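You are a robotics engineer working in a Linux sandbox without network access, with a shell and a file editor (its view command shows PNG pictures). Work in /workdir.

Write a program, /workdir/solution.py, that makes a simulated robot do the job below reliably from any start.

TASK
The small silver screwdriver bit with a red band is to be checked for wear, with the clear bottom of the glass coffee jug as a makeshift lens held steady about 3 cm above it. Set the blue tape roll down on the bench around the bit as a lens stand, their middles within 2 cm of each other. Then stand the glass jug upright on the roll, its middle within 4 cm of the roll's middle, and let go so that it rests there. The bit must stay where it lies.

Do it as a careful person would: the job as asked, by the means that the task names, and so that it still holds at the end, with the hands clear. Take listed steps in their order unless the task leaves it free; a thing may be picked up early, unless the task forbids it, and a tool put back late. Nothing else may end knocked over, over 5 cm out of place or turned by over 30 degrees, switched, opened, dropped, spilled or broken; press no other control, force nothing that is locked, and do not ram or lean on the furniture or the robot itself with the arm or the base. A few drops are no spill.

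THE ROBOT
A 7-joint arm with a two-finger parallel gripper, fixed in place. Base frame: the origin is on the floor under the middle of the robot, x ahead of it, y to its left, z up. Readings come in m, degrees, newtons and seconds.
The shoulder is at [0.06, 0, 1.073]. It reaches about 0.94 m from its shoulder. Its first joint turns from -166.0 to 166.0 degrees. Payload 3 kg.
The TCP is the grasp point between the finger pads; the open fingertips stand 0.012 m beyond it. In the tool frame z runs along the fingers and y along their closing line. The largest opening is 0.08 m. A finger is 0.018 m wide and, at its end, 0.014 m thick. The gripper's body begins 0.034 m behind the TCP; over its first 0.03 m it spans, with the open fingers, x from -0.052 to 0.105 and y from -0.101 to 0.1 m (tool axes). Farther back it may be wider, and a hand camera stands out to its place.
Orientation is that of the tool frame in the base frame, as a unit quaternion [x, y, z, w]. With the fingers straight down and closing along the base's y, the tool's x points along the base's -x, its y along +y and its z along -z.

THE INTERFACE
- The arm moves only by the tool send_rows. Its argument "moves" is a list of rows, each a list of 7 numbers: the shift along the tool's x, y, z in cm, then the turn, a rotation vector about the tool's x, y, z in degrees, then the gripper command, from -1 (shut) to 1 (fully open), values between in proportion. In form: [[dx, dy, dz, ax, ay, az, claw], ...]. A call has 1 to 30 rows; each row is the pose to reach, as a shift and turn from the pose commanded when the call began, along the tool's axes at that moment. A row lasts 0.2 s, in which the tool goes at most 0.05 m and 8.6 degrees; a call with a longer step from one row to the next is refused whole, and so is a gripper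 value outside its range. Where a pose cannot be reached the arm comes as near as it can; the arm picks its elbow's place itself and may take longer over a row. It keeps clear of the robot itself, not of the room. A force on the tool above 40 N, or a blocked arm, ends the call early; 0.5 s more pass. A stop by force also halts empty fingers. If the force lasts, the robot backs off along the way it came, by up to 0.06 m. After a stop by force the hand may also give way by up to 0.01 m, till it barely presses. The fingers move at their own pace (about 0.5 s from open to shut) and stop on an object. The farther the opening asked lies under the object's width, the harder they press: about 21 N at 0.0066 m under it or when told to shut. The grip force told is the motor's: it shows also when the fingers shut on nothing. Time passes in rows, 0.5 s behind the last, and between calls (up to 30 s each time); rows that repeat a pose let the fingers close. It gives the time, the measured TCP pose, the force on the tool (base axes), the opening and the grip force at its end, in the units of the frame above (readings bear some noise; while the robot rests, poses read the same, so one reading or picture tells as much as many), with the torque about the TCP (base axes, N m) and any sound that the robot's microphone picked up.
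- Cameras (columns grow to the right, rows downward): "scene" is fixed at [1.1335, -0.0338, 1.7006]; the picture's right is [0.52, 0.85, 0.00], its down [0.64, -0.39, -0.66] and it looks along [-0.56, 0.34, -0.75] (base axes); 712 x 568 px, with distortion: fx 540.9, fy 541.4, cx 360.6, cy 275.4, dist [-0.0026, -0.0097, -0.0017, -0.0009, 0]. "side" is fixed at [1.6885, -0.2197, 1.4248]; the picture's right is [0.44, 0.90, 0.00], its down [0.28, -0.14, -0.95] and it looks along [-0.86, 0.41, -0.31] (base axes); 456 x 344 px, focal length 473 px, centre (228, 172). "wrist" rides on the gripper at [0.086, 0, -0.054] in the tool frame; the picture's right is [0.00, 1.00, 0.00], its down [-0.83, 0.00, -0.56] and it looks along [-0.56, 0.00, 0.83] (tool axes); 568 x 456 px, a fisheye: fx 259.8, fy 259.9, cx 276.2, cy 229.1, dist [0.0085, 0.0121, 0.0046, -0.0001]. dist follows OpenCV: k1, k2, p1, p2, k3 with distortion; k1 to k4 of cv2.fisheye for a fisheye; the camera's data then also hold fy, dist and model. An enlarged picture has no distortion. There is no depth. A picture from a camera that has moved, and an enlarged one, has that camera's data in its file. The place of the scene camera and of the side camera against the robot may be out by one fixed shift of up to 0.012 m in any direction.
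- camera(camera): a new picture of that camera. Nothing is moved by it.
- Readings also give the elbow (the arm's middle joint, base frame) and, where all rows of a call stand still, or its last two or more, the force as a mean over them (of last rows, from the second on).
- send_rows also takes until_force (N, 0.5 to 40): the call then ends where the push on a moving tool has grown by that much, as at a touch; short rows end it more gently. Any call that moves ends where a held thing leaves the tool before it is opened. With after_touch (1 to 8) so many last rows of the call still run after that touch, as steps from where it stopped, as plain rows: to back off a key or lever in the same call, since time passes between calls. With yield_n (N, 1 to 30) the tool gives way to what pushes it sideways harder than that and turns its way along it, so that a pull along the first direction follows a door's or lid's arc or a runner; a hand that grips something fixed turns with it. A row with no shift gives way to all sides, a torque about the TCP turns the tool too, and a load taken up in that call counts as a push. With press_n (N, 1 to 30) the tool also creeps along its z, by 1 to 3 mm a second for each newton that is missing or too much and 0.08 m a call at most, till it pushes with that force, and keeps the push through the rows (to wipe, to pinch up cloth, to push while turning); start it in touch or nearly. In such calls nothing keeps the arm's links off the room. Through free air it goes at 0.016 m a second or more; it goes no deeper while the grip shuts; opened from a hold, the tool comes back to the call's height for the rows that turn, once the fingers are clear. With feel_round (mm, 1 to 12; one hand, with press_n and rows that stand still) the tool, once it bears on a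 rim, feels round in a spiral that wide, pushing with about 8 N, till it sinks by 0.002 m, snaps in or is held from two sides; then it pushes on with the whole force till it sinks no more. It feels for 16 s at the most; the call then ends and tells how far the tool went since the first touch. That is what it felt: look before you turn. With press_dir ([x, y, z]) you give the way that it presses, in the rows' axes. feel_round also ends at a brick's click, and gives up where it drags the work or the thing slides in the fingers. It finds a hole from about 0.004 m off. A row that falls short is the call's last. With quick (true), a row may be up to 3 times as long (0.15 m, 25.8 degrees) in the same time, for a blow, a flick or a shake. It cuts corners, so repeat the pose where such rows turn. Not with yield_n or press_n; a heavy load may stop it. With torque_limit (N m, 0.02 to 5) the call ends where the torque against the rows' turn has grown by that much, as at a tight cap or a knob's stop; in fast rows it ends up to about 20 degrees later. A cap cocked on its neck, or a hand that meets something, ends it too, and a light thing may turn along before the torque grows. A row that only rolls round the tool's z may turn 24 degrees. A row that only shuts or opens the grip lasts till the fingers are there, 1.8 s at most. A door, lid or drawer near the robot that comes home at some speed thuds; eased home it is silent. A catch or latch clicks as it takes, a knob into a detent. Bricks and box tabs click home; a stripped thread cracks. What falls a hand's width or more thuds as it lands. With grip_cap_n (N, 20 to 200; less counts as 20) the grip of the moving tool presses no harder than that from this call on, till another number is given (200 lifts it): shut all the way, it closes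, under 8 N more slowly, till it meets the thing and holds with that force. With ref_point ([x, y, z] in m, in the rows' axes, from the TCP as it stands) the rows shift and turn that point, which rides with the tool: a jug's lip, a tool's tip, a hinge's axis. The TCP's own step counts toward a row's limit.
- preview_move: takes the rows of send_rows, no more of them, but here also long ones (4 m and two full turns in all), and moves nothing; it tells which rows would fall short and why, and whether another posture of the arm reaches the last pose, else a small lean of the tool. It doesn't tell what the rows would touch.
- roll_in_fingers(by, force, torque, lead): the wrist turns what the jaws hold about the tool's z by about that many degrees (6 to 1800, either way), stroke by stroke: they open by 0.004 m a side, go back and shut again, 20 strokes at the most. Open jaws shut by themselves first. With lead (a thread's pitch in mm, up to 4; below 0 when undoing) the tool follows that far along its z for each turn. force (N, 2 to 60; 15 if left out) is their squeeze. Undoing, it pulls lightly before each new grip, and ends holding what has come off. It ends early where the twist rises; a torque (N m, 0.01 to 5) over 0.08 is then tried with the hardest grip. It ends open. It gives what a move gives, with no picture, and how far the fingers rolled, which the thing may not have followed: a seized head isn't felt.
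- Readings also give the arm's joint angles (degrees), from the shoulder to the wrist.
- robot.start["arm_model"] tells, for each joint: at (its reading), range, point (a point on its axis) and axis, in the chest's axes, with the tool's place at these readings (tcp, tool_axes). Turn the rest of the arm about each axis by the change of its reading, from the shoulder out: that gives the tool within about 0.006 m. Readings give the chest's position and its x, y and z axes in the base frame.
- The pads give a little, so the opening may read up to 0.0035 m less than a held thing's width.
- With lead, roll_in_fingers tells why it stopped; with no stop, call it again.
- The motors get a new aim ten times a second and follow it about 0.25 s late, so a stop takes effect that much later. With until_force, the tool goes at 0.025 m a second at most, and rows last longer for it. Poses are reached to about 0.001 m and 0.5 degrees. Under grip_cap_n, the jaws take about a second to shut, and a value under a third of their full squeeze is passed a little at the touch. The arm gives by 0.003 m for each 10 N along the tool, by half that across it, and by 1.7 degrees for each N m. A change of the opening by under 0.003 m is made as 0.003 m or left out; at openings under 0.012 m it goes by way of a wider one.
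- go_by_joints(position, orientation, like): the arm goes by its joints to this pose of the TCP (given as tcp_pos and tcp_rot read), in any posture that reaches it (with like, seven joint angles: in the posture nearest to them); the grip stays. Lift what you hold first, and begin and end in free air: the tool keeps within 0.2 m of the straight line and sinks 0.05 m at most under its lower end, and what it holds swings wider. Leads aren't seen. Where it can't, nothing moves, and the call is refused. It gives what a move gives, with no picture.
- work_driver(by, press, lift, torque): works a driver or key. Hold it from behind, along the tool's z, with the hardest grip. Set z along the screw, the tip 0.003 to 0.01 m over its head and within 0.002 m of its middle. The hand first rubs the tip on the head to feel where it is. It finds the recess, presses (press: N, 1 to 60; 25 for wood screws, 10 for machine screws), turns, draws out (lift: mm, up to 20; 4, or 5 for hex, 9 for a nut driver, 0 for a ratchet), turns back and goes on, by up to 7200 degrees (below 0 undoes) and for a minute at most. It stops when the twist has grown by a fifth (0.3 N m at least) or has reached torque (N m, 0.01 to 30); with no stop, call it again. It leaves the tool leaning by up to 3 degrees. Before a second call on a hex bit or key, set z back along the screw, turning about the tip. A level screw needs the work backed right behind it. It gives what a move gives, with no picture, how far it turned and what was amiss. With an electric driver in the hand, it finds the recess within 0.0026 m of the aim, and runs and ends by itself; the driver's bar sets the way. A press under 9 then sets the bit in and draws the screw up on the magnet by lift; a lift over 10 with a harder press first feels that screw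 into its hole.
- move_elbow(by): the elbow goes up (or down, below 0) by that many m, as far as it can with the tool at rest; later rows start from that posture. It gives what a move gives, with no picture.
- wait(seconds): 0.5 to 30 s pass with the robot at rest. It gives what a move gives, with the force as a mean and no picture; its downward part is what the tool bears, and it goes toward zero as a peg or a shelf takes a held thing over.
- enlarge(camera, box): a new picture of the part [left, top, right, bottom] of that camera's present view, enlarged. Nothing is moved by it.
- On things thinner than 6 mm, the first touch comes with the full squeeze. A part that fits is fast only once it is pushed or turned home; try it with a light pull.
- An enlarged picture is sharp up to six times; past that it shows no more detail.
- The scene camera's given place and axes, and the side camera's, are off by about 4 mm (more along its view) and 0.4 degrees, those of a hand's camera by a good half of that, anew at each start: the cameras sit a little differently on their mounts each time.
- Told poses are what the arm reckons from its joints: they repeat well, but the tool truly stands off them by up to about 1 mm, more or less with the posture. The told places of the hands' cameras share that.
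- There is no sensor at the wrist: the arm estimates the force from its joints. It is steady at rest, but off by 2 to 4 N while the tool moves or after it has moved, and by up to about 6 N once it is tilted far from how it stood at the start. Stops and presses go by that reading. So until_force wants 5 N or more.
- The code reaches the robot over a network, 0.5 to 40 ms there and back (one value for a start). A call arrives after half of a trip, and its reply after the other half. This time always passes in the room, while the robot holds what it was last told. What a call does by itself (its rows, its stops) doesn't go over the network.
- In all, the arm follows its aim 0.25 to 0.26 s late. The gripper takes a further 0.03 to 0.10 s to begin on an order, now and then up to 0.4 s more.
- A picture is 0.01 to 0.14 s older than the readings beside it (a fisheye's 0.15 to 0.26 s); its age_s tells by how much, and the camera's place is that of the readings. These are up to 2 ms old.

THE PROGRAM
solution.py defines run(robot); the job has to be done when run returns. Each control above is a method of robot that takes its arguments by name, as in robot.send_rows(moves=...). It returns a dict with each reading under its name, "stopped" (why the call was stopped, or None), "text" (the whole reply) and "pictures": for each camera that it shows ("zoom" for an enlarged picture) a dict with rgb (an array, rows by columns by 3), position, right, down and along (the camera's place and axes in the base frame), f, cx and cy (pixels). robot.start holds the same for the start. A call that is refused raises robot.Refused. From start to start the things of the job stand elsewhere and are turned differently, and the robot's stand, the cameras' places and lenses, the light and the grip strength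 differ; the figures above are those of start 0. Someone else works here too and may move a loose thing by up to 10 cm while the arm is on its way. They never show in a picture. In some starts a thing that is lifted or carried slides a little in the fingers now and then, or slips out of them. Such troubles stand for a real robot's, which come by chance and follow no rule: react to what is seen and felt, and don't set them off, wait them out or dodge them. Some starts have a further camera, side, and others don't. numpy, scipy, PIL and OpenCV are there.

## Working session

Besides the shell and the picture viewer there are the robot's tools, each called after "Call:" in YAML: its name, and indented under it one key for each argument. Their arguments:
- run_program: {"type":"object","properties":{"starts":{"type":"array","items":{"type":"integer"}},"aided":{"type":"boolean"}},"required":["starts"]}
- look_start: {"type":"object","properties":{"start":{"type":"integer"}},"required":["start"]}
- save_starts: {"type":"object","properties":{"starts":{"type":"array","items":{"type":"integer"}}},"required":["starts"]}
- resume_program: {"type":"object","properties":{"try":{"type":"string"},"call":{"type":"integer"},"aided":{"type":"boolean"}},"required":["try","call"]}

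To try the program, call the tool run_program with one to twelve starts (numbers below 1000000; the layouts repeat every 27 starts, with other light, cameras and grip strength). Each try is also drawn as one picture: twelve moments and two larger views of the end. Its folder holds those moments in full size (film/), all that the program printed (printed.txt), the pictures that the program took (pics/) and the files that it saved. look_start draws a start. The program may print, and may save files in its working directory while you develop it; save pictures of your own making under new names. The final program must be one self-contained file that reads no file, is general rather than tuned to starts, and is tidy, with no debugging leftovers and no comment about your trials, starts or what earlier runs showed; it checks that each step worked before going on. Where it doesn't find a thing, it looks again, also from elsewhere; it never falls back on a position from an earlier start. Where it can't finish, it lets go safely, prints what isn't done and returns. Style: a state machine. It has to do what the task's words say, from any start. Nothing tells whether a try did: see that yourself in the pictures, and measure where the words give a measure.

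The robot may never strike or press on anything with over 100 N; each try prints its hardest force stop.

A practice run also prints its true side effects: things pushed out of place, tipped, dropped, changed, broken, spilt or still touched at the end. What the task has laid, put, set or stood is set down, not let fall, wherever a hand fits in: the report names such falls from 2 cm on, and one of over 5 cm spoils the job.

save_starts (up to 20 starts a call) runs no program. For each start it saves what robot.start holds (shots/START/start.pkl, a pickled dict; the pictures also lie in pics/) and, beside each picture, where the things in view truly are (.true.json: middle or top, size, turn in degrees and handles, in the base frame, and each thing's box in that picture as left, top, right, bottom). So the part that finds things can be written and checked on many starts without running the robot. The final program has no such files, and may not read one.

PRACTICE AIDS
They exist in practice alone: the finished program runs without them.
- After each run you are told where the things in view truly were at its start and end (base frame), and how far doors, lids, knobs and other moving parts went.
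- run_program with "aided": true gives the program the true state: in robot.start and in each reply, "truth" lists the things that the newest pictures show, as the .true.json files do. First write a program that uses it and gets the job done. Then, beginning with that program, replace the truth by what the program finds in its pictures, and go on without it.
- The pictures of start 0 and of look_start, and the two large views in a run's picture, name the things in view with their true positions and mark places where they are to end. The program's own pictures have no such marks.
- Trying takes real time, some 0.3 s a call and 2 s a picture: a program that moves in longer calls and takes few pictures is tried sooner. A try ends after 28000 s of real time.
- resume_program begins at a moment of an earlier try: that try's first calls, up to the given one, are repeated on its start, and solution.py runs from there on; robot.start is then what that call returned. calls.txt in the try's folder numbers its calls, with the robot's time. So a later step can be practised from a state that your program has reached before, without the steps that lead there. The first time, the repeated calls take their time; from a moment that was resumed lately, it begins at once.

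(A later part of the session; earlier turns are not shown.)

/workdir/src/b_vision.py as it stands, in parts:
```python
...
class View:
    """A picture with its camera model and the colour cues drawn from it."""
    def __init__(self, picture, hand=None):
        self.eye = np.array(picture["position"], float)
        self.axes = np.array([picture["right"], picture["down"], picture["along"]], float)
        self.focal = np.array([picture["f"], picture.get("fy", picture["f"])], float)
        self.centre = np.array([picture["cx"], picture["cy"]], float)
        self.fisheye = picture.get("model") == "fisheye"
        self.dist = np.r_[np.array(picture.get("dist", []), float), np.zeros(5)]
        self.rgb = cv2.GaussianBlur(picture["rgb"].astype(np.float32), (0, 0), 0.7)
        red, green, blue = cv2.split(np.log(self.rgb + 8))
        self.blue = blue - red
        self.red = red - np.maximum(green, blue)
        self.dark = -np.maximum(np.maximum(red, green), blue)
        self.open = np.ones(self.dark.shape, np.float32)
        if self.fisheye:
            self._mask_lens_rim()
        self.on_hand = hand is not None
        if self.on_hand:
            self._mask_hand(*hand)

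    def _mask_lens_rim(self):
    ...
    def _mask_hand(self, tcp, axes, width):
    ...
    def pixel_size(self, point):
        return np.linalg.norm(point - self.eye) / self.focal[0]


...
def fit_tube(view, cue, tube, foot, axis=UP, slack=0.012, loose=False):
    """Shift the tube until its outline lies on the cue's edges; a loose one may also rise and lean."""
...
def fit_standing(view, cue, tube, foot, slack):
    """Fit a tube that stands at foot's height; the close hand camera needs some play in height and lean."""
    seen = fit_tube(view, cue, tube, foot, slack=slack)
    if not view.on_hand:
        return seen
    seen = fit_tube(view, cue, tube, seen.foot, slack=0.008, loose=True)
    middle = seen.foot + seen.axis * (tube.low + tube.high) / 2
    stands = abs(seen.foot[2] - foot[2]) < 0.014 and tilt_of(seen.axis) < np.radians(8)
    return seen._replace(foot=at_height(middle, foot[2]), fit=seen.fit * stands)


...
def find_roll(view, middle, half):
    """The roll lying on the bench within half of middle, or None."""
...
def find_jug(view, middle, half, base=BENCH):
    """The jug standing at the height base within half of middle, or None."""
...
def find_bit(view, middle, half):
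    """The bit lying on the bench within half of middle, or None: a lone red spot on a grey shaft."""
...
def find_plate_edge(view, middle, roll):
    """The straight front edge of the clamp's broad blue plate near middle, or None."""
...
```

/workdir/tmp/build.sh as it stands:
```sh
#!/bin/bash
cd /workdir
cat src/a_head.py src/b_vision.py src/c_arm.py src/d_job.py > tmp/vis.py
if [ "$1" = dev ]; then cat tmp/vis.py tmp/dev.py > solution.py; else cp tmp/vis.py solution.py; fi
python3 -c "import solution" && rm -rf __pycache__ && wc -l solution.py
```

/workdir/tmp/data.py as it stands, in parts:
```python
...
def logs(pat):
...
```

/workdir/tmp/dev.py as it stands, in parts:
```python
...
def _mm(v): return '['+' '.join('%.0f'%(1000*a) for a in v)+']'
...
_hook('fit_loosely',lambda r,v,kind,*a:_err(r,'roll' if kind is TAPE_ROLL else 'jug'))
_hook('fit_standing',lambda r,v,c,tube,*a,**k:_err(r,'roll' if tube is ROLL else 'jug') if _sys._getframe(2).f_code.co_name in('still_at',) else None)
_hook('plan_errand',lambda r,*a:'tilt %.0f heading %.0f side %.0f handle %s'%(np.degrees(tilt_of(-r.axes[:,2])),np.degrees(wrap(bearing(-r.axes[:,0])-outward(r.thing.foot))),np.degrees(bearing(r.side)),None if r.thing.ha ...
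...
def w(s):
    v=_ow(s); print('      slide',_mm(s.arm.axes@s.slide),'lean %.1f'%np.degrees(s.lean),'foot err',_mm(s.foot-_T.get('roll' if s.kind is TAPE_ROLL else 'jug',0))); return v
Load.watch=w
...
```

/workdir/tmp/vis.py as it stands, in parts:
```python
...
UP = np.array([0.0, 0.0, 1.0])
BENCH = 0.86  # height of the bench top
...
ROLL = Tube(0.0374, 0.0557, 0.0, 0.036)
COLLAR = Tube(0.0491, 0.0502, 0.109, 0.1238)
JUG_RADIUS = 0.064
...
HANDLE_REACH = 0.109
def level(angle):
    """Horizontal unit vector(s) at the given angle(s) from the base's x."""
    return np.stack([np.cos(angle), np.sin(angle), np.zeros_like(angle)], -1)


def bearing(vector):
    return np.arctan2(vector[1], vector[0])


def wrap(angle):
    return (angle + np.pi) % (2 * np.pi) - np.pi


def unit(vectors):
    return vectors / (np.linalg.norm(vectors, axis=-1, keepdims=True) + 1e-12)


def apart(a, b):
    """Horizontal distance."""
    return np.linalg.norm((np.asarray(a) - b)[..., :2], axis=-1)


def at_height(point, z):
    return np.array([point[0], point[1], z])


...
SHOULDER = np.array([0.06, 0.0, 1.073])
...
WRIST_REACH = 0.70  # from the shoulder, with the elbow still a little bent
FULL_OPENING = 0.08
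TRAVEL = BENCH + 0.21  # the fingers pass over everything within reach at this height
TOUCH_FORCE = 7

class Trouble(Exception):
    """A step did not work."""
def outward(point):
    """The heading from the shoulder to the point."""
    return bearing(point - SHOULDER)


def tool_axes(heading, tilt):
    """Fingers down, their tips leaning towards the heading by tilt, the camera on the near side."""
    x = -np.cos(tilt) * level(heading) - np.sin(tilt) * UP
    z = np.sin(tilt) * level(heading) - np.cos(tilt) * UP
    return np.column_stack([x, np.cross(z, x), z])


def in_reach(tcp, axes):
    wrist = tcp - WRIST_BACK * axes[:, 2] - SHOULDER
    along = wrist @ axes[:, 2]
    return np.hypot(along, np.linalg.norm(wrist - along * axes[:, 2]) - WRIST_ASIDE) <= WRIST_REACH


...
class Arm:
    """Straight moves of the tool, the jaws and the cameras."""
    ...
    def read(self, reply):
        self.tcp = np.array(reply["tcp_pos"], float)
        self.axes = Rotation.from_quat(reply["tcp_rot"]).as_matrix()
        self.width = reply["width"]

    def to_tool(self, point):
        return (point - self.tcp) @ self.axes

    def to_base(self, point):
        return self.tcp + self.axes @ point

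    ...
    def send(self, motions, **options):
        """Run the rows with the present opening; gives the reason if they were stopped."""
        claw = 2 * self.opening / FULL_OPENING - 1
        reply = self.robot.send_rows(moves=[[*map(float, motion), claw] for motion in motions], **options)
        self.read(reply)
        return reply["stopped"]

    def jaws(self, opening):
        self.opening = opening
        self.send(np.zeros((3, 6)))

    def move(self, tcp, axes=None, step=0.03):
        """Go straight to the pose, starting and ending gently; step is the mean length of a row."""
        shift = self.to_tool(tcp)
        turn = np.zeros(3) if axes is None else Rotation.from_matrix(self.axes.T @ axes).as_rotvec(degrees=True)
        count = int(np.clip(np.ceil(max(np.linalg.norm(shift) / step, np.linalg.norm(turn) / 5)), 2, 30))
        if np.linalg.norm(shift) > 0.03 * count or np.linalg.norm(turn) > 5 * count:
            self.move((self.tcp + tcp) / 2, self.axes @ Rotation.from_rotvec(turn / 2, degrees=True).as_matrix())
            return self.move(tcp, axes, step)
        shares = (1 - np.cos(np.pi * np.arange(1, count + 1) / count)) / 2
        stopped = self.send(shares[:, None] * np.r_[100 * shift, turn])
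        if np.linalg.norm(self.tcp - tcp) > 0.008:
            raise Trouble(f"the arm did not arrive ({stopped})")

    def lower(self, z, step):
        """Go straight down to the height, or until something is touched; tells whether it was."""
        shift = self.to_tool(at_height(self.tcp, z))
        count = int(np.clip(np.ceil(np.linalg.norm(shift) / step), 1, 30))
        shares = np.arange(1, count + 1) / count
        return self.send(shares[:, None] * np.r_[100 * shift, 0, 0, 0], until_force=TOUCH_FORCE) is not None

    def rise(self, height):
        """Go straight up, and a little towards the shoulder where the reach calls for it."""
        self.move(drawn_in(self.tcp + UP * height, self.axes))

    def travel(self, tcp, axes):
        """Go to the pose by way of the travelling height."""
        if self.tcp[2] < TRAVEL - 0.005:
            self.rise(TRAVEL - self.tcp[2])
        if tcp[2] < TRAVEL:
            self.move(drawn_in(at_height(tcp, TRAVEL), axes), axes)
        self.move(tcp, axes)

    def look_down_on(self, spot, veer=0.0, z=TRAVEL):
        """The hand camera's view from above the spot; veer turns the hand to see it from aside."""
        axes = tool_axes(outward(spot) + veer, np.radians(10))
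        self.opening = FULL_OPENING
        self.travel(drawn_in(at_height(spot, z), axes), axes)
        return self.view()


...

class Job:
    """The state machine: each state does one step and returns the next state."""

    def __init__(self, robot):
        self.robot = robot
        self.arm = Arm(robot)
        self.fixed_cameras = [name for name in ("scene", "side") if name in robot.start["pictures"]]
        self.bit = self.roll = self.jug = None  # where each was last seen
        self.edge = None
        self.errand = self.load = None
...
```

```bash
cd /workdir && python3 - <<'EOF'
s=open('src/b_vision.py').read()
s=s.replace("""        self.on_hand = hand is not None
        if self.on_hand:
            self._mask_hand(*hand)
""","""        if hand is not None:
            self._mask_hand(*hand)
""")
s=s.replace('''    """Fit a tube that stands at foot's height; the close hand camera needs some play in height and lean."""
    seen = fit_tube(view, cue, tube, foot, slack=slack)
    if not view.on_hand:
''','''    """Fit a tube that stands at foot's height; seen from close by, it needs some play in height and lean."""
    seen = fit_tube(view, cue, tube, foot, slack=slack)
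    if view.pixel_size(foot + UP * tube.high) > 0.0013:
''')
open('src/b_vision.py','w').write(s)
s=open('src/c_arm.py').read()
a=s.index("    def move(self"); b=s.index("    def lower(self")
s=s[:a]+'''    def move(self, tcp, axes=None, step=0.03, climb=1.0):
        """Go to the pose, starting and ending gently.

        step is the mean length of a row; the height changes within the share climb of the way.
        """
        way = tcp - self.tcp
        turn = np.zeros(3) if axes is None else Rotation.from_matrix(self.axes.T @ axes).as_rotvec(degrees=True)
        count = max(2, int(np.ceil(max(np.linalg.norm(way) / step, np.linalg.norm(turn) / 5))))
        if count > MOST_ROWS:
            self.move(self.tcp + way / 2, self.axes @ Rotation.from_rotvec(turn / 2, degrees=True).as_matrix(), step)
            return self.move(tcp, axes, step)
        shares = (1 - np.cos(np.pi * np.arange(1, count + 1) / count))[:, None] / 2
        shifts = np.minimum(shares / [1, 1, climb], 1) * way
        stopped = self.send(np.hstack([100 * shifts @ self.axes, shares * turn]))
        if np.linalg.norm(self.tcp - tcp) > 0.008:
            raise Trouble(f"the arm did not arrive ({stopped})")

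'''+s[b:]
s=s.replace("count = int(np.clip(np.ceil(np.linalg.norm(shift) / step), 1, 30))","count = int(np.clip(np.ceil(np.linalg.norm(shift) / step), 1, MOST_ROWS))")
s=s.replace("FULL_OPENING = 0.08\n","FULL_OPENING = 0.08\nMOST_ROWS = 30\n")
open('src/c_arm.py','w').write(s)
EOF
cat > src/d_job.py <<'EOF'

# ---------------------------------------------------------------------------- handling

# How a thing is seen and handled. wall: radius of the pinched wall; grip, hover: the TCP's
# height over the foot; widths: what the jaws read on that wall; most_tilt: of the tool, in
# degrees; berth: how far from its goal it stays while low; crossing: its height from there on.
Kind = namedtuple("Kind", "name cue tube radius wall grip hover opening widths most_tilt berth crossing")
TAPE_ROLL = Kind("tape roll", "blue", ROLL, radius=ROLL.outer, wall=0.0465, grip=0.021, hover=0.065,
                 opening=0.048, widths=(0.014, 0.028), most_tilt=20, berth=0.095, crossing=BENCH + 0.046)
GLASS_JUG = Kind("glass jug", "dark", COLLAR, radius=JUG_RADIUS, wall=0.0485, grip=0.119, hover=0.17,
                 opening=0.042, widths=(0.0015, 0.014), most_tilt=36, berth=0.15, crossing=BENCH + 0.06)

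STAND_TOP = BENCH + ROLL.high
CARRYING = BENCH + 0.018  # height of a carried thing on its way
RAISED = STAND_TOP + 0.01  # and at the berth
PLATE_GAP = 0.008  # kept between a carried thing and the clamp's plate
MOST_SHIFT = 0.012  # of the roll from the bit, to keep that gap
MOST_SAG, MOST_LEAN = 0.005, np.radians(6)  # in the fingers, before the thing is gripped anew
CONTACT = 0.004  # a foot this close to a surface counts as on it

# One thing to be taken elsewhere: the tool's axes, and the way from the thing's middle to the fingers.
Errand = namedtuple("Errand", "kind thing goal axes side")


def plan_errand(kind, thing, goal, heading, spread, side_cost):
    """The most upright pinch on the thing's wall that the arm reaches at both ends of the way."""
    options = []
    for veer, sign, tilt in product(range(-spread, spread + 1, 5), (1, -1), range(0, kind.most_tilt + 1, 2)):
        axes = tool_axes(heading + np.radians(veer), np.radians(tilt))
        side = sign * axes[:, 1]
        cost = tilt + 0.15 * abs(veer) + side_cost(side)
        places = [foot + side * kind.wall + UP * z for foot in (thing.foot, goal) for z in (kind.grip, kind.hover)]
        if np.isfinite(cost) and all(in_reach(place, axes) for place in places):
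            options.append((cost, Errand(kind, thing, goal, axes, side)))
    if not options:
        raise Trouble(f"the {kind.name} is out of reach")
    return min(options, key=lambda option: option[0])[1]


def fit_loosely(view, kind, foot, axis, drops):
    """The best fit of a thing that may lean, or be lower than expected by one of the drops."""
    cue = getattr(view, kind.cue)
    fits = [fit_tube(view, cue, kind.tube, foot - UP * drop, axis, loose=True) for drop in drops]
    return max(fits, key=lambda seen: seen.fit * (seen.shown > 0.3))


class Load:
    """A thing in the fingers. Its sliding is measured against the picture taken on gripping it."""

    def __init__(self, arm, kind, seen, base):
        self.arm, self.kind = arm, kind
        self.first = self.latest = self.in_tool_frame(seen)
        self.rest = at_height(seen.foot, base)  # the last place passed where it can be put down
        self.seat = arm.to_tool(self.rest)

    def in_tool_frame(self, seen):
        return seen._replace(foot=self.arm.to_tool(seen.foot), axis=seen.axis @ self.arm.axes)

    @property
    def foot(self):
        return self.arm.to_base(self.seat + self.latest.foot - self.first.foot)

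    @property
    def lean(self):
        return np.arccos(np.clip(self.latest.axis @ self.first.axis, -1, 1))

    @property
    def lowest(self):
        return self.foot[2] - self.kind.radius * np.sin(self.lean)

    @property
    def held(self):
        return self.kind.widths[0] < self.arm.width < self.kind.widths[1]

    @property
    def firm(self):
        sag = self.first.foot @ self.first.axis - self.latest.foot @ self.latest.axis
        return sag < MOST_SAG and self.lean < MOST_LEAN

    def rests_at(self, z):
        return self.lowest < z + CONTACT and self.foot[2] > z - CONTACT

    def watch(self):
        """Measure how it sits in the fingers now; gives the view."""
        if not self.held:
            raise Trouble(f"the {self.kind.name} slipped out of the fingers")
        view = self.arm.view()
        foot, axis = self.arm.to_base(self.first.foot), self.arm.axes @ self.first.axis
        seen = fit_loosely(view, self.kind, foot, axis, np.arange(0, 0.031, 0.005))
        if seen.fit < 0.7 * self.first.fit:
            raise Trouble(f"the {self.kind.name} is no longer seen in its place in the fingers")
        self.latest = self.in_tool_frame(seen)
        return view

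    def bring(self, spot, z, step=0.015, climb=1.0):
        """Bring its foot over the spot, with its lowest point at the height z."""
        self.arm.move(self.arm.tcp + at_height(spot - self.foot, z - self.lowest), step=step, climb=climb)

    def lower_onto(self, z):
        """Lower it until it bears on something at the height z; tells whether it does."""
        for _ in range(3):
            touched = self.arm.lower(self.arm.tcp[2] - (self.foot[2] - z) - 0.007, step=0.003)
            if touched and self.rests_at(z):
                return True
            self.watch()
            if self.rests_at(z):
                return True
        return False


# ---------------------------------------------------------------------------- the job

NEAR = 0.13  # how far around its last place a thing is sought first
ALL_AROUND = 1.0
MOST_TRIES = {"troubles": 16, "grips": 20, "searches": 3}


class Job:
    """The state machine: each state does one step and returns the next state."""

    def __init__(self, robot):
        self.robot = robot
        self.arm = Arm(robot)
        self.fixed_cameras = [name for name in ("scene", "side") if name in robot.start["pictures"]]
        self.bit = self.roll = self.jug = None  # where each was last seen
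        self.bit_at_first = self.edge = None
        self.errand = self.load = None
        self.roll_placed = self.jug_placed = False
        self.count = Counter()

    def run(self):
        state = self.survey
        while state is not None:
            if any(self.count[what] >= most for what, most in MOST_TRIES.items()) and self.load is None:
                state = self.give_up
            try:
                state = state()
            except (Trouble, self.robot.Refused) as trouble:
                print(f"{state.__name__}: {trouble}")
                self.count["troubles"] += 1
                state = self.recover if self.count["troubles"] < MOST_TRIES["troubles"] else self.give_up

    # ---- states

    def survey(self):
        """Take the rough places of the three things from the first pictures."""
        views = [self.arm.view(camera, self.robot.start) for camera in self.robot.start["pictures"]]
        self.bit, self.roll, self.jug = (next(rough_places(find, views), None)
                                         for find in (find_bit, find_roll, find_jug))
        return self.inspect_bit

    def inspect_bit(self):
        """Look at the bit, at the room around it and at whether the roll surrounds it."""
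        bit, view = self.locate(find_bit, self.bit, "bit")
        self.bit = bit.foot
        if self.bit_at_first is None:
            self.bit_at_first = bit.foot
        roll = find_roll(view, self.bit, NEAR)
        if roll is not None:
            self.roll = roll.foot
        self.roll_placed = roll is not None and apart(roll.foot, self.bit) < 0.016
        self.edge = self.edge or find_plate_edge(view, self.bit, self.roll)
        for veer in np.radians([30, -30]):
            self.edge = self.edge or find_plate_edge(self.arm.look_down_on(self.bit, veer), self.bit, self.roll)
        return self.aim_at_jug if self.roll_placed else self.aim_at_roll

    def aim_at_roll(self):
        """Plan to pinch the roll on the side away from the jug, the hand parallel to the plate's edge."""
        roll, _ = self.locate(find_roll, self.roll, TAPE_ROLL.name)
        self.roll = roll.foot
        goal = self.clear_of_plate(self.bit, ROLL.outer, MOST_SHIFT)
        heading = outward(goal) if self.edge is None else bearing(self.edge.normal)
        to_jug = unit(goal - roll.foot if self.jug is None else self.jug - goal)
        self.errand = plan_errand(TAPE_ROLL, roll, goal, heading, 30, lambda side: 15 * np.sign(side @ to_jug))
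        return self.grip

    def aim_at_jug(self):
        """Find the jug on the bench and plan its way onto the roll."""
        jug, _ = self.locate(find_jug, self.jug, GLASS_JUG.name)
        self.plan_jug(jug, at_height(self.roll, STAND_TOP))
        return self.grip

    def grip(self):
        """Come down astride the wall, making sure that the thing is still there, and pinch it."""
        kind, thing, _, axes, side = self.errand
        arm = self.arm
        self.count["grips"] += 1
        arm.opening = kind.opening
        arm.travel(thing.foot + side * kind.wall + UP * kind.hover, axes)
        foot = self.confirm_place(thing.foot, 0.015)
        arm.move(foot + side * kind.wall + UP * kind.hover, axes)
        depth = foot[2] + kind.grip
        if arm.lower(depth, step=0.005) and arm.lower(depth, step=0.005):
            arm.rise(0.002)
        if arm.tcp[2] > depth + 0.007:
            raise Trouble(f"the fingers met something at the {kind.name}")
        self.confirm_place(foot, 0.01)
        arm.jaws(0.0)
        seen = fit_loosely(arm.view(), kind, foot, UP, (-0.006, 0.0, 0.006))
        load = Load(arm, kind, seen, foot[2])
        if not load.held or seen.fit < 0.5 or apart(load.foot, foot) > 0.02:
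            raise Trouble(f"the fingers have not got the wall of the {kind.name}")
        self.load = load
        return self.carry

    def carry(self):
        """Carry the load low and clear of the plate up to the goal's berth."""
        load, (kind, _, goal, _, _) = self.load, self.errand
        if load.rest[2] > BENCH or apart(load.rest, goal) < kind.berth + 0.02:
            return self.cross
        load.bring(load.rest, CARRYING, step=0.008)
        self.confirm_grip()
        corner = self.clear_of_plate(load.rest, kind.radius)
        if apart(corner, load.rest) > 0.02:
            load.bring(corner, CARRYING)
        halt = self.halt_on_way(corner)
        load.bring(halt, CARRYING)
        load.rest = halt
        self.confirm_grip()
        return self.cross

    def cross(self):
        """Raise the load and, if it sits firmly and its goal is still there, take it over the goal."""
        load = self.load
        load.bring(load.rest, RAISED, step=0.008)
        self.confirm_goal(self.confirm_grip())
        load.bring(self.errand.goal, load.kind.crossing, step=0.02, climb=0.2)
        return self.set_down

    def set_down(self):
        """Centre the load over the goal, lower it until it rests there and let go."""
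        load, goal = self.load, self.errand.goal
        self.confirm_goal(load.watch())
        if apart(load.foot, goal) > (0.03 if load.rests_at(goal[2]) else 0.003):
            load.bring(goal, max(load.lowest, goal[2] + 0.008))
        if not load.lower_onto(goal[2]):
            raise Trouble(f"the {load.kind.name} does not come to rest at its goal")
        self.let_go()
        return self.inspection()

    def inspect_stack(self):
        """With the hand well above it, see whether the jug stands upright and centred on the roll."""
        views = (self.arm.look_down_on(self.roll, veer, z=TRAVEL + 0.06) for veer in np.radians([0, 30, -30]))
        sights = ((find_jug(view, self.roll, 0.06, base=STAND_TOP), view) for view in views)
        jug, view = next((sight for sight in sights if sight[0] is not None), (None, None))
        if jug is None:
            return self.inspect_bit
        roll, bit = find_roll(view, self.roll, 0.04), find_bit(view, self.bit, 0.03)
        self.roll = self.roll if roll is None else roll.foot
        self.bit = self.bit if bit is None else bit.foot
        middle = jug.foot + level(jug.handle) * (HANDLE_REACH - JUG_RADIUS) / 2
        self.roll_placed = apart(self.roll, self.bit) < 0.02
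        self.jug_placed = apart(jug.foot, self.roll) < 0.018 and apart(middle, self.roll) < 0.034
        if self.roll_placed and self.jug_placed:
            return self.finish
        self.plan_jug(jug, at_height(self.roll, STAND_TOP) if self.roll_placed else self.jug_berth())
        return self.grip

    def recover(self):
        """Free the hand, then look at how things stand."""
        self.free_hand()
        return self.inspection()

    def finish(self):
        if apart(self.bit, self.bit_at_first) > 0.01:
            print("The jug stands on the roll around the bit, but the bit has not stayed where it lay.")
        else:
            print("Done: the roll surrounds the bit, and the jug stands on the roll.")

    def give_up(self):
        try:
            self.free_hand()
        except (Trouble, self.robot.Refused) as trouble:
            print(f"give_up: {trouble}")
        if not self.roll_placed:
            print("Not done: the tape roll is not around the bit.")
        if not self.jug_placed:
            print("Not done: the jug does not stand on the roll.")

    # ---- looking

    def inspection(self):
        """The state that looks at the result so far."""
        stacked = self.jug is not None and self.roll is not None and apart(self.jug, self.roll) < 0.09
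        return self.inspect_stack if stacked else self.inspect_bit

    def places_to_try(self, find, last):
        """Where the thing last was, then what the cameras suggest while the hand swings along the bench."""
        if last is not None:
            yield last
        heading = outward(self.arm.tcp)
        for swing in np.radians([0, -30, 30, -60, 60]):
            views = [self.arm.look_down_on(SHOULDER + 0.5 * level(heading + swing), z=TRAVEL + 0.12)]
            yield from rough_places(find, views + [self.arm.view(camera) for camera in self.fixed_cameras])

    def locate(self, find, last, name):
        """The thing as the hand camera sees it from close above, and that view."""
        tried = []
        for spot in self.places_to_try(find, last):
            if any(apart(spot, other) < 0.03 for other in tried):
                continue
            tried.append(spot)
            for veer in np.radians([0, 30, -30]):
                view = self.arm.look_down_on(spot, veer)
                seen = find(view, spot, NEAR)
                if seen is not None:
                    return seen, view
        self.count["searches"] += 1
        raise Trouble(f"the {name} is nowhere to be seen")

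    def confirm_place(self, foot, tolerance):
        """The exact place of the thing to be gripped, which has to be at foot still."""
        kind, view = self.errand.kind, self.arm.view()
        seen = fit_standing(view, getattr(view, kind.cue), kind.tube, foot, 0.012)
        if seen.fit < 0.55 or apart(seen.foot, foot) > tolerance:
            raise Trouble(f"the {kind.name} is not where it was")
        return seen.foot

    def confirm_grip(self):
        view = self.load.watch()
        if not self.load.firm:
            raise Trouble(f"the {self.load.kind.name} has slid in the fingers")
        return view

    def confirm_goal(self, view):
        """What the load is meant for may be hidden by it, but must not show clearly elsewhere."""
        find, place = (find_bit, self.bit) if self.load.kind is TAPE_ROLL else (find_roll, self.roll)
        seen = find(view, place, NEAR)
        if seen is not None and seen.fit > 0.85 and apart(seen.foot, place) > 0.025:
            raise Trouble(f"the goal of the {self.load.kind.name} has moved")

    # ---- planning

    def clear_of_plate(self, spot, radius, most=np.inf):
        if self.edge is None:
            return spot
        overlap = spot @ self.edge.normal + radius + PLATE_GAP - self.edge.offset
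        return spot - self.edge.normal * np.clip(overlap, 0, most)

    def halt_on_way(self, start):
        """The last place on the straight way at which the load could be put down clear of its goal."""
        kind, thing, goal, _, _ = self.errand
        tip = np.zeros(3) if thing.handle is None else level(thing.handle) * HANDLE_REACH
        halt = start
        for spot in np.linspace(start, self.clear_of_plate(at_height(goal, BENCH), kind.radius), 60):
            if apart(spot, goal) < kind.berth or apart(spot + tip, goal) < ROLL.outer + 0.025:
                break
            halt = spot
        return halt

    def jug_berth(self):
        """A place beside the roll, on the side that the jug came from."""
        return self.clear_of_plate(self.bit + 0.2 * self.jug_side, JUG_RADIUS)

    def plan_jug(self, jug, goal):
        """Plan to pinch the jug's rim between its handle and its spout, if possible on the leading side."""
        self.jug = at_height(jug.foot, BENCH)
        if apart(jug.foot, self.bit) > 0.1:
            self.jug_side = unit(self.jug - self.bit)
        ahead = level(bearing(goal - jug.foot))

        def side_cost(side):
            from_handle = np.degrees(abs(wrap(bearing(side) - jug.handle)))
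            return 0.1 * abs(from_handle - 70) - 3 * side @ ahead if 45 <= from_handle <= 130 else np.inf

        self.errand = plan_errand(GLASS_JUG, jug, goal, outward(jug.foot), 60, side_cost)

    # ---- letting go

    def free_hand(self):
        """Put a load down where that is safe, open the fingers and take them out of the way."""
        load = self.load
        if load is not None and load.held:
            near_goal = apart(load.foot, self.errand.goal) < load.kind.berth - 0.03
            if near_goal and apart(load.foot, load.rest) > 0.03:
                load.bring(load.foot, max(load.lowest, RAISED))
                load.bring(load.rest, load.lowest)
            height = self.arm.to_base(load.seat)[2] - load.rest[2]
            self.arm.lower(self.arm.tcp[2] - height - CONTACT, step=0.003)
        if self.errand is not None and self.arm.tcp[2] < TRAVEL - 0.005:
            self.let_go()

    def let_go(self):
        kind = self.errand.kind
        if self.load is not None and kind is TAPE_ROLL:
            self.roll = at_height(self.load.foot, BENCH)
        elif self.load is not None:
            self.jug = at_height(self.load.foot, BENCH)
        self.arm.jaws(kind.opening)
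        self.load = None
        self.arm.rise(kind.hover - kind.grip)


def run(robot):
    Job(robot).run()
EOF
python3 - <<'EOF'
s=open('/workdir/src/b_vision.py').read()
s=s.rstrip('\n')+'\n\n'
open('/workdir/src/b_vision.py','w').write(s)
s=open('/workdir/src/d_job.py').read()
s=s.replace('''class Job:
    """The state''','''def rough_places(find, views):
    """Where the views show the thing within the robot's reach, the clearest first."""
    found = [find(view, SHOULDER, ALL_AROUND) for view in views]
    found = [seen for seen in found if seen is not None and apart(seen.foot, SHOULDER) < ALL_AROUND]
    return (seen.foot for seen in sorted(found, key=lambda seen: -seen.fit * seen.shown))


class Job:
    """The state''')
s=s.replace("self.bit_at_first = self.edge = None","self.bit_at_first = self.edge = self.jug_side = None")
open('/workdir/src/d_job.py','w').write(s)
s=open('/workdir/tmp/dev.py').read()
s=s.replace("'still_at'","'confirm_place'").replace("_mm(s.arm.axes@s.slide)","_mm(s.arm.axes@(s.latest.foot-s.first.foot)),'sag %.1f'%(1000*(s.first.foot@s.first.axis-s.latest.foot@s.latest.axis))")
open('/workdir/tmp/dev.py','w').write(s)
EOF
tmp/build.sh dev
cat > tmp/t7.py <<'EOF'
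import sys; sys.path.insert(0,'tmp')
from vis import *; from data import *
o={'bit':[],'roll':[]}
for name,p,h,t in logs(sys.argv[1]):
    if 'watch' not in name: continue
    k,f=('bit',find_bit) if h[2]>.013 else ('roll',find_roll)
    s=f(View(p,h),t[k],.13)
    o[k].append(None if s is None else (round(float(apart(s.foot,t[k]))*1000),round(float(s.fit),2),name[9:22]))
for k in o: print(k,len(o[k]),sum(x is None for x in o[k]),sorted([x for x in o[k] if x])[::-1][:12])
EOF
python3 tmp/t7.py 'runs/00[56]_*'
```

```text
952 solution.py
bit 57 45 [(158, 0.56, '0 20 carry/wa'), (151, 0.59, '5 24 carry/wa'), (125, 0.64, '3 46 set_down'), (10, 1.0, '0 23 carry/wa'), (6, 1.0, '1 18 carry/wa'), (5, 1.0, '7 36 carry/wa'), (5, 1.0, '7 34 carry/wa'), (5, 1.0, '1 75 carry/wa'), (5, 1.0, '1 16 carry/wa'), (4, 1.0, '4 20 carry/wa'), (2, 1.0, '8 14 carry/wa'), (2, 1.0, '15 13 carry/w')]
roll 72 27 [(6, 1.0, '2 41 carry/wa'), (5, 1.0, '2 43 carry/wa'), (5, 0.97, '15 40 set_dow'), (4, 1.0, '11 39 carry/w'), (4, 1.0, '11 37 carry/w'), (4, 1.0, '10 92 carry/w'), (4, 1.0, '10 90 carry/w'), (4, 1.0, '10 88 carry/w'), (4, 0.99, '11 35 carry/w'), (4, 0.96, '1 94 carry/wa'), (4, 0.96, '1 39 carry/wa'), (4, 0.78, '11 41 set_dow')]
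```

Call:
run_program:
  starts: [13,14,16,17,18,19,20,21,22,23,24,25]
  aided: true

```text
start 13: the program ran to its end; ended at 67 s after 45 calls; force stops 0; side effects: none; picture: runs/007_start13/film.png
truly, at the start (base frame, m): painter's tape roll middle [0.519, 0.561, 0.878], turned -42.0 degrees; gluing bench top top [0.679, 0.368, 0.86], turned -45.0 degrees; coffee jug middle [0.793, 0.26, 0.926], turned 77.0 degrees; driver bit middle [0.57, 0.46, 0.863], turned 135.0 degrees
truly, at the end (base frame, m): painter's tape roll middle [0.568, 0.46, 0.878], turned -45.0 degrees; gluing bench top top [0.679, 0.368, 0.86], turned -45.0 degrees; coffee jug middle [0.57, 0.484, 0.962], turned 79.0 degrees; driver bit middle [0.57, 0.46, 0.863], turned 135.0 degrees; frame clamp ram middle [0.794, 0.613, 0.911], slid to -0.0 (shut 0.0, open 0.035); frame clamp air valve middle [0.832, 0.69, 0.976], turned to -25.0 degrees (shut -25.0, open 25.0); edge bander plug middle [0.554, 0.808, 0.922], turned -45.0 degrees; gluing bench middle drawer middle [0.66, 0.519, 0.718], slid to 0.0 (shut 0.0, open 0.36)
truly, parts that move: frame clamp ram slides from 0 (shut) to 35 (open) mm: -0 at the start, -0 to -0 on the way, -0 at the end; frame clamp air valve turns from -25 (shut) to 25 (open) degrees: -25 at the start, -25 to -25 on the way, -25 at the end; gluing bench middle drawer slides from 0 (shut) to 360 (open) mm: 0 at the start, 0 to 0 on the way, 0 at the end; edge bander lever turns from 0 (shut) to 60 (open) degrees: 0 at the start, 0 to 0 on the way, 0 at the end; gluing bench left drawer slides from 0 (shut) to 360 (open) mm: 0 at the start, 0 to 0 on the way, 0 at the end; gluing bench right drawer slides from 0 (shut)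 to 360 (open) mm: 0 at the start, 0 to 0 on the way, 0 at the end
Done: the roll surrounds the bit, and the jug stands on the roll.
END roll[568 460 0] jug[566 462 36] bit[570 460 3] roll-bit 2.0 jug-roll 3.0

start 14: the program ran to its end; ended at 79 s after 59 calls; force stops 0; side effects: none; picture: runs/007_start14/film.png
truly, at the start (base frame, m): painter's tape roll middle [0.531, 0.491, 0.878], turned 64.0 degrees; gluing bench top top [0.679, 0.297, 0.86], turned -45.0 degrees; coffee jug middle [0.804, 0.135, 0.926], turned 132.0 degrees; driver bit middle [0.664, 0.385, 0.863], turned 135.0 degrees
truly, at the end (base frame, m): painter's tape roll middle [0.657, 0.381, 0.878], turned 59.0 degrees; gluing bench top top [0.679, 0.297, 0.86], turned -45.0 degrees; coffee jug middle [0.643, 0.399, 0.962], turned 134.0 degrees; driver bit middle [0.664, 0.385, 0.863], turned 135.0 degrees; frame clamp ram middle [0.794, 0.543, 0.911], slid to -0.0 (shut 0.0, open 0.035); frame clamp air valve middle [0.832, 0.62, 0.976], turned to -25.0 degrees (shut -25.0, open 25.0); gluing bench middle drawer middle [0.66, 0.448, 0.718], slid to 0.0 (shut 0.0, open 0.36); edge bander plug middle [0.554, 0.738, 0.922], turned -45.0 degrees
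truly, parts that move: frame clamp ram slides from 0 (shut) to 35 (open) mm: -0 at the start, -0 to -0 on the way, -0 at the end; frame clamp air valve turns from -25 (shut) to 25 (open) degrees: -25 at the start, -25 to -25 on the way, -25 at the end; gluing bench middle drawer slides from 0 (shut) to 360 (open) mm: 0 at the start, 0 to 0 on the way, 0 at the end; edge bander lever turns from 0 (shut) to 60 (open) degrees: 0 at the start, 0 to 0 on the way, 0 at the end; gluing bench left drawer slides from 0 (shut) to 360 (open) mm: 0 at the start, 0 to 0 on the way, 0 at the end; gluing bench right drawer slides from 0 (shut) to 360 (open) mm: 0 at the start, 0 to 0 on the way, 0 at the end
grip: the tape roll is not where it was
Done: the roll surrounds the bit, and the jug stands on the roll.
END roll[657 381 0] jug[659 383 36] bit[664 385 3] roll-bit 8.1 jug-roll 2.4

start 16: the program ran to its end; ended at 88 s after 65 calls; force stops 0; side effects: none; picture: runs/007_start16/film.png
truly, at the start (base frame, m): painter's tape roll middle [0.544, 0.474, 0.878], turned 73.0 degrees; gluing bench top top [0.714, 0.332, 0.86], turned -45.0 degrees; coffee jug middle [0.87, 0.181, 0.926], turned -122.0 degrees; driver bit middle [0.696, 0.404, 0.863], turned 135.0 degrees
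truly, at the end (base frame, m): painter's tape roll middle [0.693, 0.403, 0.878], turned 74.0 degrees; gluing bench top top [0.714, 0.332, 0.86], turned -45.0 degrees; coffee jug middle [0.686, 0.383, 0.962], turned -121.0 degrees; driver bit middle [0.696, 0.404, 0.863], turned 135.0 degrees; frame clamp ram middle [0.829, 0.578, 0.911], slid to -0.0 (shut 0.0, open 0.035); frame clamp air valve middle [0.867, 0.655, 0.976], turned to -25.0 degrees (shut -25.0, open 25.0); gluing bench middle drawer middle [0.696, 0.484, 0.718], slid to 0.0 (shut 0.0, open 0.36); edge bander plug middle [0.589, 0.773, 0.922], turned -45.0 degrees
truly, parts that move: frame clamp ram slides from 0 (shut) to 35 (open) mm: -0 at the start, -0 to -0 on the way, -0 at the end; frame clamp air valve turns from -25 (shut) to 25 (open) degrees: -25 at the start, -25 to -25 on the way, -25 at the end; gluing bench middle drawer slides from 0 (shut) to 360 (open) mm: 0 at the start, 0 to 0 on the way, 0 at the end; gluing bench left drawer slides from 0 (shut) to 360 (open) mm: 0 at the start, 0 to 0 on the way, 0 at the end; gluing bench right drawer slides from 0 (shut) to 360 (open) mm: 0 at the start, 0 to 0 on the way, 0 at the end
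carry: the tape roll has slid in the fingers
Done: the roll surrounds the bit, and the jug stands on the roll.
END roll[693 403 0] jug[698 402 36] bit[696 404 3] roll-bit 3.2 jug-roll 4.6

start 17: the program ran to its end; ended at 69 s after 49 calls; force stops 0; side effects: none; picture: runs/007_start17/film.png
truly, at the start (base frame, m): painter's tape roll middle [0.53, 0.521, 0.878], turned -93.0 degrees; gluing bench top top [0.714, 0.332, 0.86], turned -45.0 degrees; coffee jug middle [0.825, 0.192, 0.926], turned -135.0 degrees; driver bit middle [0.654, 0.402, 0.863], turned 135.0 degrees
truly, at the end (base frame, m): painter's tape roll middle [0.652, 0.4, 0.878], turned -90.0 degrees; gluing bench top top [0.714, 0.332, 0.86], turned -45.0 degrees; coffee jug middle [0.636, 0.384, 0.962], turned -135.0 degrees; driver bit middle [0.654, 0.402, 0.863], turned 135.0 degrees; frame clamp ram middle [0.829, 0.578, 0.911], slid to -0.0 (shut 0.0, open 0.035); frame clamp air valve middle [0.867, 0.655, 0.976], turned to -25.0 degrees (shut -25.0, open 25.0); gluing bench middle drawer middle [0.696, 0.484, 0.718], slid to 0.0 (shut 0.0, open 0.36); edge bander plug middle [0.589, 0.773, 0.922], turned -45.0 degrees
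truly, parts that move: frame clamp ram slides from 0 (shut) to 35 (open) mm: -0 at the start, -0 to -0 on the way, -0 at the end; frame clamp air valve turns from -25 (shut) to 25 (open) degrees: -25 at the start, -25 to -25 on the way, -25 at the end; gluing bench middle drawer slides from 0 (shut) to 360 (open) mm: 0 at the start, 0 to 0 on the way, 0 at the end; edge bander lever turns from 0 (shut) to 60 (open) degrees: 0 at the start, 0 to 0 on the way, 0 at the end; gluing bench left drawer slides from 0 (shut) to 360 (open) mm: 0 at the start, 0 to 0 on the way, 0 at the end; gluing bench right drawer slides from 0 (shut) to 360 (open) mm: 0 at the start, 0 to 0 on the way, 0 at the end
Done: the roll surrounds the bit, and the jug stands on the roll.
END roll[652 400 0] jug[652 400 36] bit[654 402 3] roll-bit 2.8 jug-roll 0.1

start 18: the program ran to its end; ended at 64 s after 49 calls; force stops 0; side effects: none; picture: runs/007_start18/film.png
truly, at the start (base frame, m): painter's tape roll middle [0.472, 0.544, 0.878], turned -41.0 degrees; gluing bench top top [0.608, 0.368, 0.86], turned -45.0 degrees; coffee jug middle [0.756, 0.244, 0.926], turned -33.0 degrees; driver bit middle [0.622, 0.394, 0.863], turned 135.0 degrees
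truly, at the end (base frame, m): painter's tape roll middle [0.62, 0.395, 0.878], turned -42.0 degrees; gluing bench top top [0.608, 0.368, 0.86], turned -45.0 degrees; coffee jug middle [0.637, 0.384, 0.962], turned -36.0 degrees; driver bit middle [0.622, 0.394, 0.863], turned 135.0 degrees; frame clamp ram middle [0.723, 0.613, 0.911], slid to -0.0 (shut 0.0, open 0.035); frame clamp air valve middle [0.761, 0.69, 0.976], turned to -25.0 degrees (shut -25.0, open 25.0); gluing bench middle drawer middle [0.59, 0.519, 0.718], slid to 0.0 (shut 0.0, open 0.36)
truly, parts that move: frame clamp ram slides from 0 (shut) to 35 (open) mm: -0 at the start, -0 to -0 on the way, -0 at the end; frame clamp air valve turns from -25 (shut) to 25 (open) degrees: -25 at the start, -25 to -25 on the way, -25 at the end; gluing bench middle drawer slides from 0 (shut) to 360 (open) mm: 0 at the start, 0 to 0 on the way, 0 at the end; edge bander lever turns from 0 (shut) to 60 (open) degrees: 0 at the start, 0 to 0 on the way, 0 at the end; gluing bench left drawer slides from 0 (shut) to 360 (open) mm: 0 at the start, 0 to 0 on the way, 0 at the end; gluing bench right drawer slides from 0 (shut) to 360 (open) mm: 0 at the start, 0 to 0 on the way, 0 at the end
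Done: the roll surrounds the bit, and the jug stands on the roll.
END roll[620 395 0] jug[619 397 36] bit[622 394 3] roll-bit 2.2 jug-roll 2.5

start 19: the program ran to its end; ended at 71 s after 50 calls; force stops 0; side effects: none; picture: runs/007_start19/film.png
truly, at the start (base frame, m): painter's tape roll middle [0.539, 0.481, 0.878], turned 172.0 degrees; gluing bench top top [0.679, 0.368, 0.86], turned -45.0 degrees; coffee jug middle [0.868, 0.163, 0.926], turned -134.0 degrees; driver bit middle [0.731, 0.36, 0.863], turned 135.0 degrees
truly, at the end (base frame, m): painter's tape roll middle [0.728, 0.36, 0.878], turned 172.0 degrees; gluing bench top top [0.679, 0.368, 0.86], turned -45.0 degrees; coffee jug middle [0.715, 0.352, 0.962], turned -127.0 degrees; driver bit middle [0.731, 0.36, 0.863], turned 135.0 degrees; frame clamp ram middle [0.794, 0.613, 0.911], slid to -0.0 (shut 0.0, open 0.035); frame clamp air valve middle [0.832, 0.69, 0.976], turned to -25.0 degrees (shut -25.0, open 25.0); gluing bench middle drawer middle [0.66, 0.519, 0.718], slid to 0.0 (shut 0.0, open 0.36)
truly, parts that move: frame clamp ram slides from 0 (shut) to 35 (open) mm: -0 at the start, -0 to -0 on the way, -0 at the end; frame clamp air valve turns from -25 (shut) to 25 (open) degrees: -25 at the start, -25 to -25 on the way, -25 at the end; gluing bench middle drawer slides from 0 (shut) to 360 (open) mm: 0 at the start, 0 to 0 on the way, 0 at the end; gluing bench right drawer slides from 0 (shut) to 360 (open) mm: 0 at the start, 0 to 0 on the way, 0 at the end
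Done: the roll surrounds the bit, and the jug stands on the roll.
END roll[728 360 0] jug[729 370 36] bit[731 360 3] roll-bit 3.0 jug-roll 10.0

start 20: the program ran to its end; ended at 70 s after 49 calls; force stops 0; side effects: none; picture: runs/007_start20/film.png
truly, at the start (base frame, m): painter's tape roll middle [0.586, 0.45, 0.878], turned -4.0 degrees; gluing bench top top [0.679, 0.297, 0.86], turned -45.0 degrees; coffee jug middle [0.906, 0.084, 0.926], turned -177.0 degrees; driver bit middle [0.802, 0.251, 0.863], turned 135.0 degrees
truly, at the end (base frame, m): painter's tape roll middle [0.792, 0.243, 0.878], turned -4.0 degrees; gluing bench top top [0.679, 0.297, 0.86], turned -45.0 degrees; coffee jug middle [0.774, 0.243, 0.962], turned -175.0 degrees; driver bit middle [0.802, 0.251, 0.863], turned 135.0 degrees; frame clamp ram middle [0.794, 0.543, 0.911], slid to -0.0 (shut 0.0, open 0.035); frame clamp air valve middle [0.832, 0.619, 0.976], turned to -25.0 degrees (shut -25.0, open 25.0)
truly, parts that move: frame clamp ram slides from 0 (shut) to 35 (open) mm: -0 at the start, -0 to -0 on the way, -0 at the end; frame clamp air valve turns from -25 (shut) to 25 (open) degrees: -25 at the start, -25 to -25 on the way, -25 at the end; gluing bench middle drawer slides from 0 (shut) to 360 (open) mm: 0 at the start, 0 to 0 on the way, 0 at the end; edge bander lever turns from 0 (shut) to 60 (open) degrees: 0 at the start, 0 to 0 on the way, 0 at the end; gluing bench right drawer slides from 0 (shut) to 360 (open) mm: 0 at the start, 0 to 0 on the way, 0 at the end
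Done: the roll surrounds the bit, and the jug stands on the roll.
END roll[792 243 0] jug[796 245 36] bit[802 251 3] roll-bit 12.8 jug-roll 4.8

start 21: the program ran to its end; ended at 87 s after 64 calls; force stops 0; side effects: none; picture: runs/007_start21/film.png
truly, at the start (base frame, m): painter's tape roll middle [0.508, 0.501, 0.878], turned 163.0 degrees; gluing bench top top [0.679, 0.368, 0.86], turned -45.0 degrees; coffee jug middle [0.808, 0.237, 0.926], turned 129.0 degrees; driver bit middle [0.662, 0.438, 0.863], turned 135.0 degrees
truly, at the end (base frame, m): painter's tape roll middle [0.659, 0.438, 0.878], turned 164.0 degrees; gluing bench top top [0.679, 0.368, 0.86], turned -45.0 degrees; coffee jug middle [0.645, 0.452, 0.962], turned 126.0 degrees; driver bit middle [0.662, 0.438, 0.863], turned 135.0 degrees; frame clamp ram middle [0.794, 0.613, 0.911], slid to -0.0 (shut 0.0, open 0.035); frame clamp air valve middle [0.832, 0.69, 0.976], turned to -25.0 degrees (shut -25.0, open 25.0); gluing bench middle drawer middle [0.66, 0.519, 0.718], slid to 0.0 (shut 0.0, open 0.36); edge bander plug middle [0.554, 0.808, 0.922], turned -45.0 degrees
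truly, parts that move: frame clamp ram slides from 0 (shut) to 35 (open) mm: -0 at the start, -0 to -0 on the way, -0 at the end; frame clamp air valve turns from -25 (shut) to 25 (open) degrees: -25 at the start, -25 to -25 on the way, -25 at the end; gluing bench middle drawer slides from 0 (shut) to 360 (open) mm: 0 at the start, 0 to 0 on the way, 0 at the end; gluing bench left drawer slides from 0 (shut) to 360 (open) mm: 0 at the start, 0 to 0 on the way, 0 at the end; gluing bench right drawer slides from 0 (shut) to 360 (open) mm: 0 at the start, 0 to 0 on the way, 0 at the end
grip: the glass jug is not where it was
Done: the roll surrounds the bit, and the jug stands on the roll.
END roll[659 438 0] jug[658 434 36] bit[662 438 3] roll-bit 3.0 jug-roll 4.3

start 22: the program ran to its end; ended at 77 s after 59 calls; force stops 0; side effects: none; picture: runs/007_start22/film.png
truly, at the start (base frame, m): painter's tape roll middle [0.516, 0.475, 0.878], turned -96.0 degrees; gluing bench top top [0.679, 0.297, 0.86], turned -45.0 degrees; coffee jug middle [0.807, 0.188, 0.926], turned 25.0 degrees; driver bit middle [0.666, 0.311, 0.863], turned 135.0 degrees
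truly, at the end (base frame, m): painter's tape roll middle [0.664, 0.31, 0.878], turned -90.0 degrees; gluing bench top top [0.679, 0.297, 0.86], turned -45.0 degrees; coffee jug middle [0.681, 0.321, 0.962], turned 26.0 degrees; driver bit middle [0.666, 0.311, 0.863], turned 135.0 degrees; frame clamp ram middle [0.794, 0.543, 0.911], slid to -0.0 (shut 0.0, open 0.035); frame clamp air valve middle [0.832, 0.619, 0.976], turned to -25.0 degrees (shut -25.0, open 25.0); gluing bench middle drawer middle [0.66, 0.448, 0.718], slid to 0.0 (shut 0.0, open 0.36)
truly, parts that move: frame clamp ram slides from 0 (shut) to 35 (open) mm: -0 at the start, -0 to -0 on the way, -0 at the end; frame clamp air valve turns from -25 (shut) to 25 (open) degrees: -25 at the start, -25 to -25 on the way, -25 at the end; gluing bench middle drawer slides from 0 (shut) to 360 (open) mm: 0 at the start, 0 to 0 on the way, 0 at the end; edge bander lever turns from 0 (shut) to 60 (open) degrees: 0 at the start, 0 to 0 on the way, 0 at the end; gluing bench left drawer slides from 0 (shut) to 360 (open) mm: 0 at the start, 0 to 0 on the way, 0 at the end; gluing bench right drawer slides from 0 (shut) to 360 (open) mm: 0 at the start, 0 to 0 on the way, 0 at the end
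grip: the tape roll is not where it was
Done: the roll surrounds the bit, and the jug stands on the roll.
END roll[664 310 0] jug[661 311 36] bit[666 311 3] roll-bit 2.2 jug-roll 3.4

start 23: the program ran to its end; ended at 70 s after 49 calls; force stops 0; side effects: none; picture: runs/007_start23/film.png
truly, at the start (base frame, m): painter's tape roll middle [0.483, 0.537, 0.878], turned 75.0 degrees; gluing bench top top [0.644, 0.332, 0.86], turned -45.0 degrees; coffee jug middle [0.761, 0.206, 0.926], turned -176.0 degrees; driver bit middle [0.611, 0.403, 0.863], turned 135.0 degrees
truly, at the end (base frame, m): painter's tape roll middle [0.607, 0.403, 0.878], turned 80.0 degrees; gluing bench top top [0.644, 0.332, 0.86], turned -45.0 degrees; coffee jug middle [0.586, 0.403, 0.962], turned -168.0 degrees; driver bit middle [0.611, 0.403, 0.863], turned 135.0 degrees; frame clamp ram middle [0.758, 0.578, 0.911], slid to -0.0 (shut 0.0, open 0.035); frame clamp air valve middle [0.796, 0.655, 0.976], turned to -25.0 degrees (shut -25.0, open 25.0); gluing bench middle drawer middle [0.625, 0.483, 0.718], slid to 0.0 (shut 0.0, open 0.36); edge bander plug middle [0.518, 0.773, 0.922], turned -45.0 degrees
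truly, parts that move: frame clamp ram slides from 0 (shut) to 35 (open) mm: -0 at the start, -0 to -0 on the way, -0 at the end; frame clamp air valve turns from -25 (shut) to 25 (open) degrees: -25 at the start, -25 to -25 on the way, -25 at the end; gluing bench middle drawer slides from 0 (shut) to 360 (open) mm: 0 at the start, 0 to 0 on the way, 0 at the end; edge bander lever turns from 0 (shut) to 60 (open) degrees: 0 at the start, 0 to 0 on the way, 0 at the end; gluing bench left drawer slides from 0 (shut) to 360 (open) mm: 0 at the start, 0 to 0 on the way, 0 at the end; gluing bench right drawer slides from 0 (shut) to 360 (open) mm: 0 at the start, 0 to 0 on the way, 0 at the end
Done: the roll surrounds the bit, and the jug stands on the roll.
END roll[607 403 0] jug[608 408 36] bit[611 403 3] roll-bit 4.0 jug-roll 4.8

start 24: the program ran to its end; ended at 75 s after 55 calls; force stops 0; side effects: none; picture: runs/007_start24/film.png
truly, at the start (base frame, m): painter's tape roll middle [0.533, 0.475, 0.878], turned 9.0 degrees; gluing bench top top [0.644, 0.332, 0.86], turned -45.0 degrees; coffee jug middle [0.851, 0.14, 0.926], turned -167.0 degrees; driver bit middle [0.684, 0.3, 0.863], turned 135.0 degrees
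truly, at the end (base frame, m): painter's tape roll middle [0.682, 0.3, 0.878], turned 8.0 degrees; gluing bench top top [0.644, 0.332, 0.86], turned -45.0 degrees; coffee jug middle [0.66, 0.295, 0.962], turned -165.0 degrees; driver bit middle [0.684, 0.3, 0.863], turned 135.0 degrees; frame clamp ram middle [0.758, 0.578, 0.911], slid to -0.0 (shut 0.0, open 0.035); frame clamp air valve middle [0.796, 0.655, 0.976], turned to -25.0 degrees (shut -25.0, open 25.0)
truly, parts that move: frame clamp ram slides from 0 (shut) to 35 (open) mm: -0 at the start, -0 to -0 on the way, -0 at the end; frame clamp air valve turns from -25 (shut) to 25 (open) degrees: -25 at the start, -25 to -25 on the way, -25 at the end; gluing bench middle drawer slides from 0 (shut) to 360 (open) mm: 0 at the start, 0 to 0 on the way, 0 at the end; edge bander lever turns from 0 (shut) to 60 (open) degrees: 0 at the start, 0 to 0 on the way, 0 at the end; gluing bench right drawer slides from 0 (shut) to 360 (open) mm: 0 at the start, 0 to 0 on the way, 0 at the end
grip: the glass jug is not where it was
Done: the roll surrounds the bit, and the jug stands on the roll.
END roll[682 300 0] jug[682 301 36] bit[684 300 3] roll-bit 2.0 jug-roll 0.9

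start 25: the program ran to its end; ended at 76 s after 55 calls; force stops 0; side effects: none; picture: runs/007_start25/film.png
truly, at the start (base frame, m): painter's tape roll middle [0.496, 0.457, 0.878], turned -41.0 degrees; gluing bench top top [0.679, 0.297, 0.86], turned -45.0 degrees; coffee jug middle [0.82, 0.139, 0.926], turned 172.0 degrees; driver bit middle [0.616, 0.385, 0.863], turned 135.0 degrees
truly, at the end (base frame, m): painter's tape roll middle [0.613, 0.383, 0.878], turned -45.0 degrees; gluing bench top top [0.679, 0.297, 0.86], turned -45.0 degrees; coffee jug middle [0.594, 0.388, 0.962], turned 170.0 degrees; driver bit middle [0.616, 0.385, 0.863], turned 135.0 degrees; frame clamp ram middle [0.794, 0.543, 0.911], slid to -0.0 (shut 0.0, open 0.035); frame clamp air valve middle [0.832, 0.619, 0.976], turned to -25.0 degrees (shut -25.0, open 25.0); edge bander plug middle [0.554, 0.737, 0.922], turned -45.0 degrees; gluing bench middle drawer middle [0.66, 0.448, 0.718], slid to 0.0 (shut 0.0, open 0.36)
truly, parts that move: frame clamp ram slides from 0 (shut) to 35 (open) mm: -0 at the start, -0 to -0 on the way, -0 at the end; frame clamp air valve turns from -25 (shut) to 25 (open) degrees: -25 at the start, -25 to -25 on the way, -25 at the end; gluing bench middle drawer slides from 0 (shut) to 360 (open) mm: 0 at the start, 0 to 0 on the way, 0 at the end; edge bander lever turns from 0 (shut) to 60 (open) degrees: 0 at the start, 0 to 0 on the way, 0 at the end; gluing bench left drawer slides from 0 (shut) to 360 (open) mm: 0 at the start, 0 to 0 on the way, 0 at the end; gluing bench right drawer slides from 0 (shut) to 360 (open) mm: 0 at the start, 0 to 0 on the way, 0 at the end
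grip: the tape roll is not where it was
Done: the roll surrounds the bit, and the jug stands on the roll.
END roll[613 383 0] jug[616 384 36] bit[616 385 3] roll-bit 3.6 jug-roll 3.3
```

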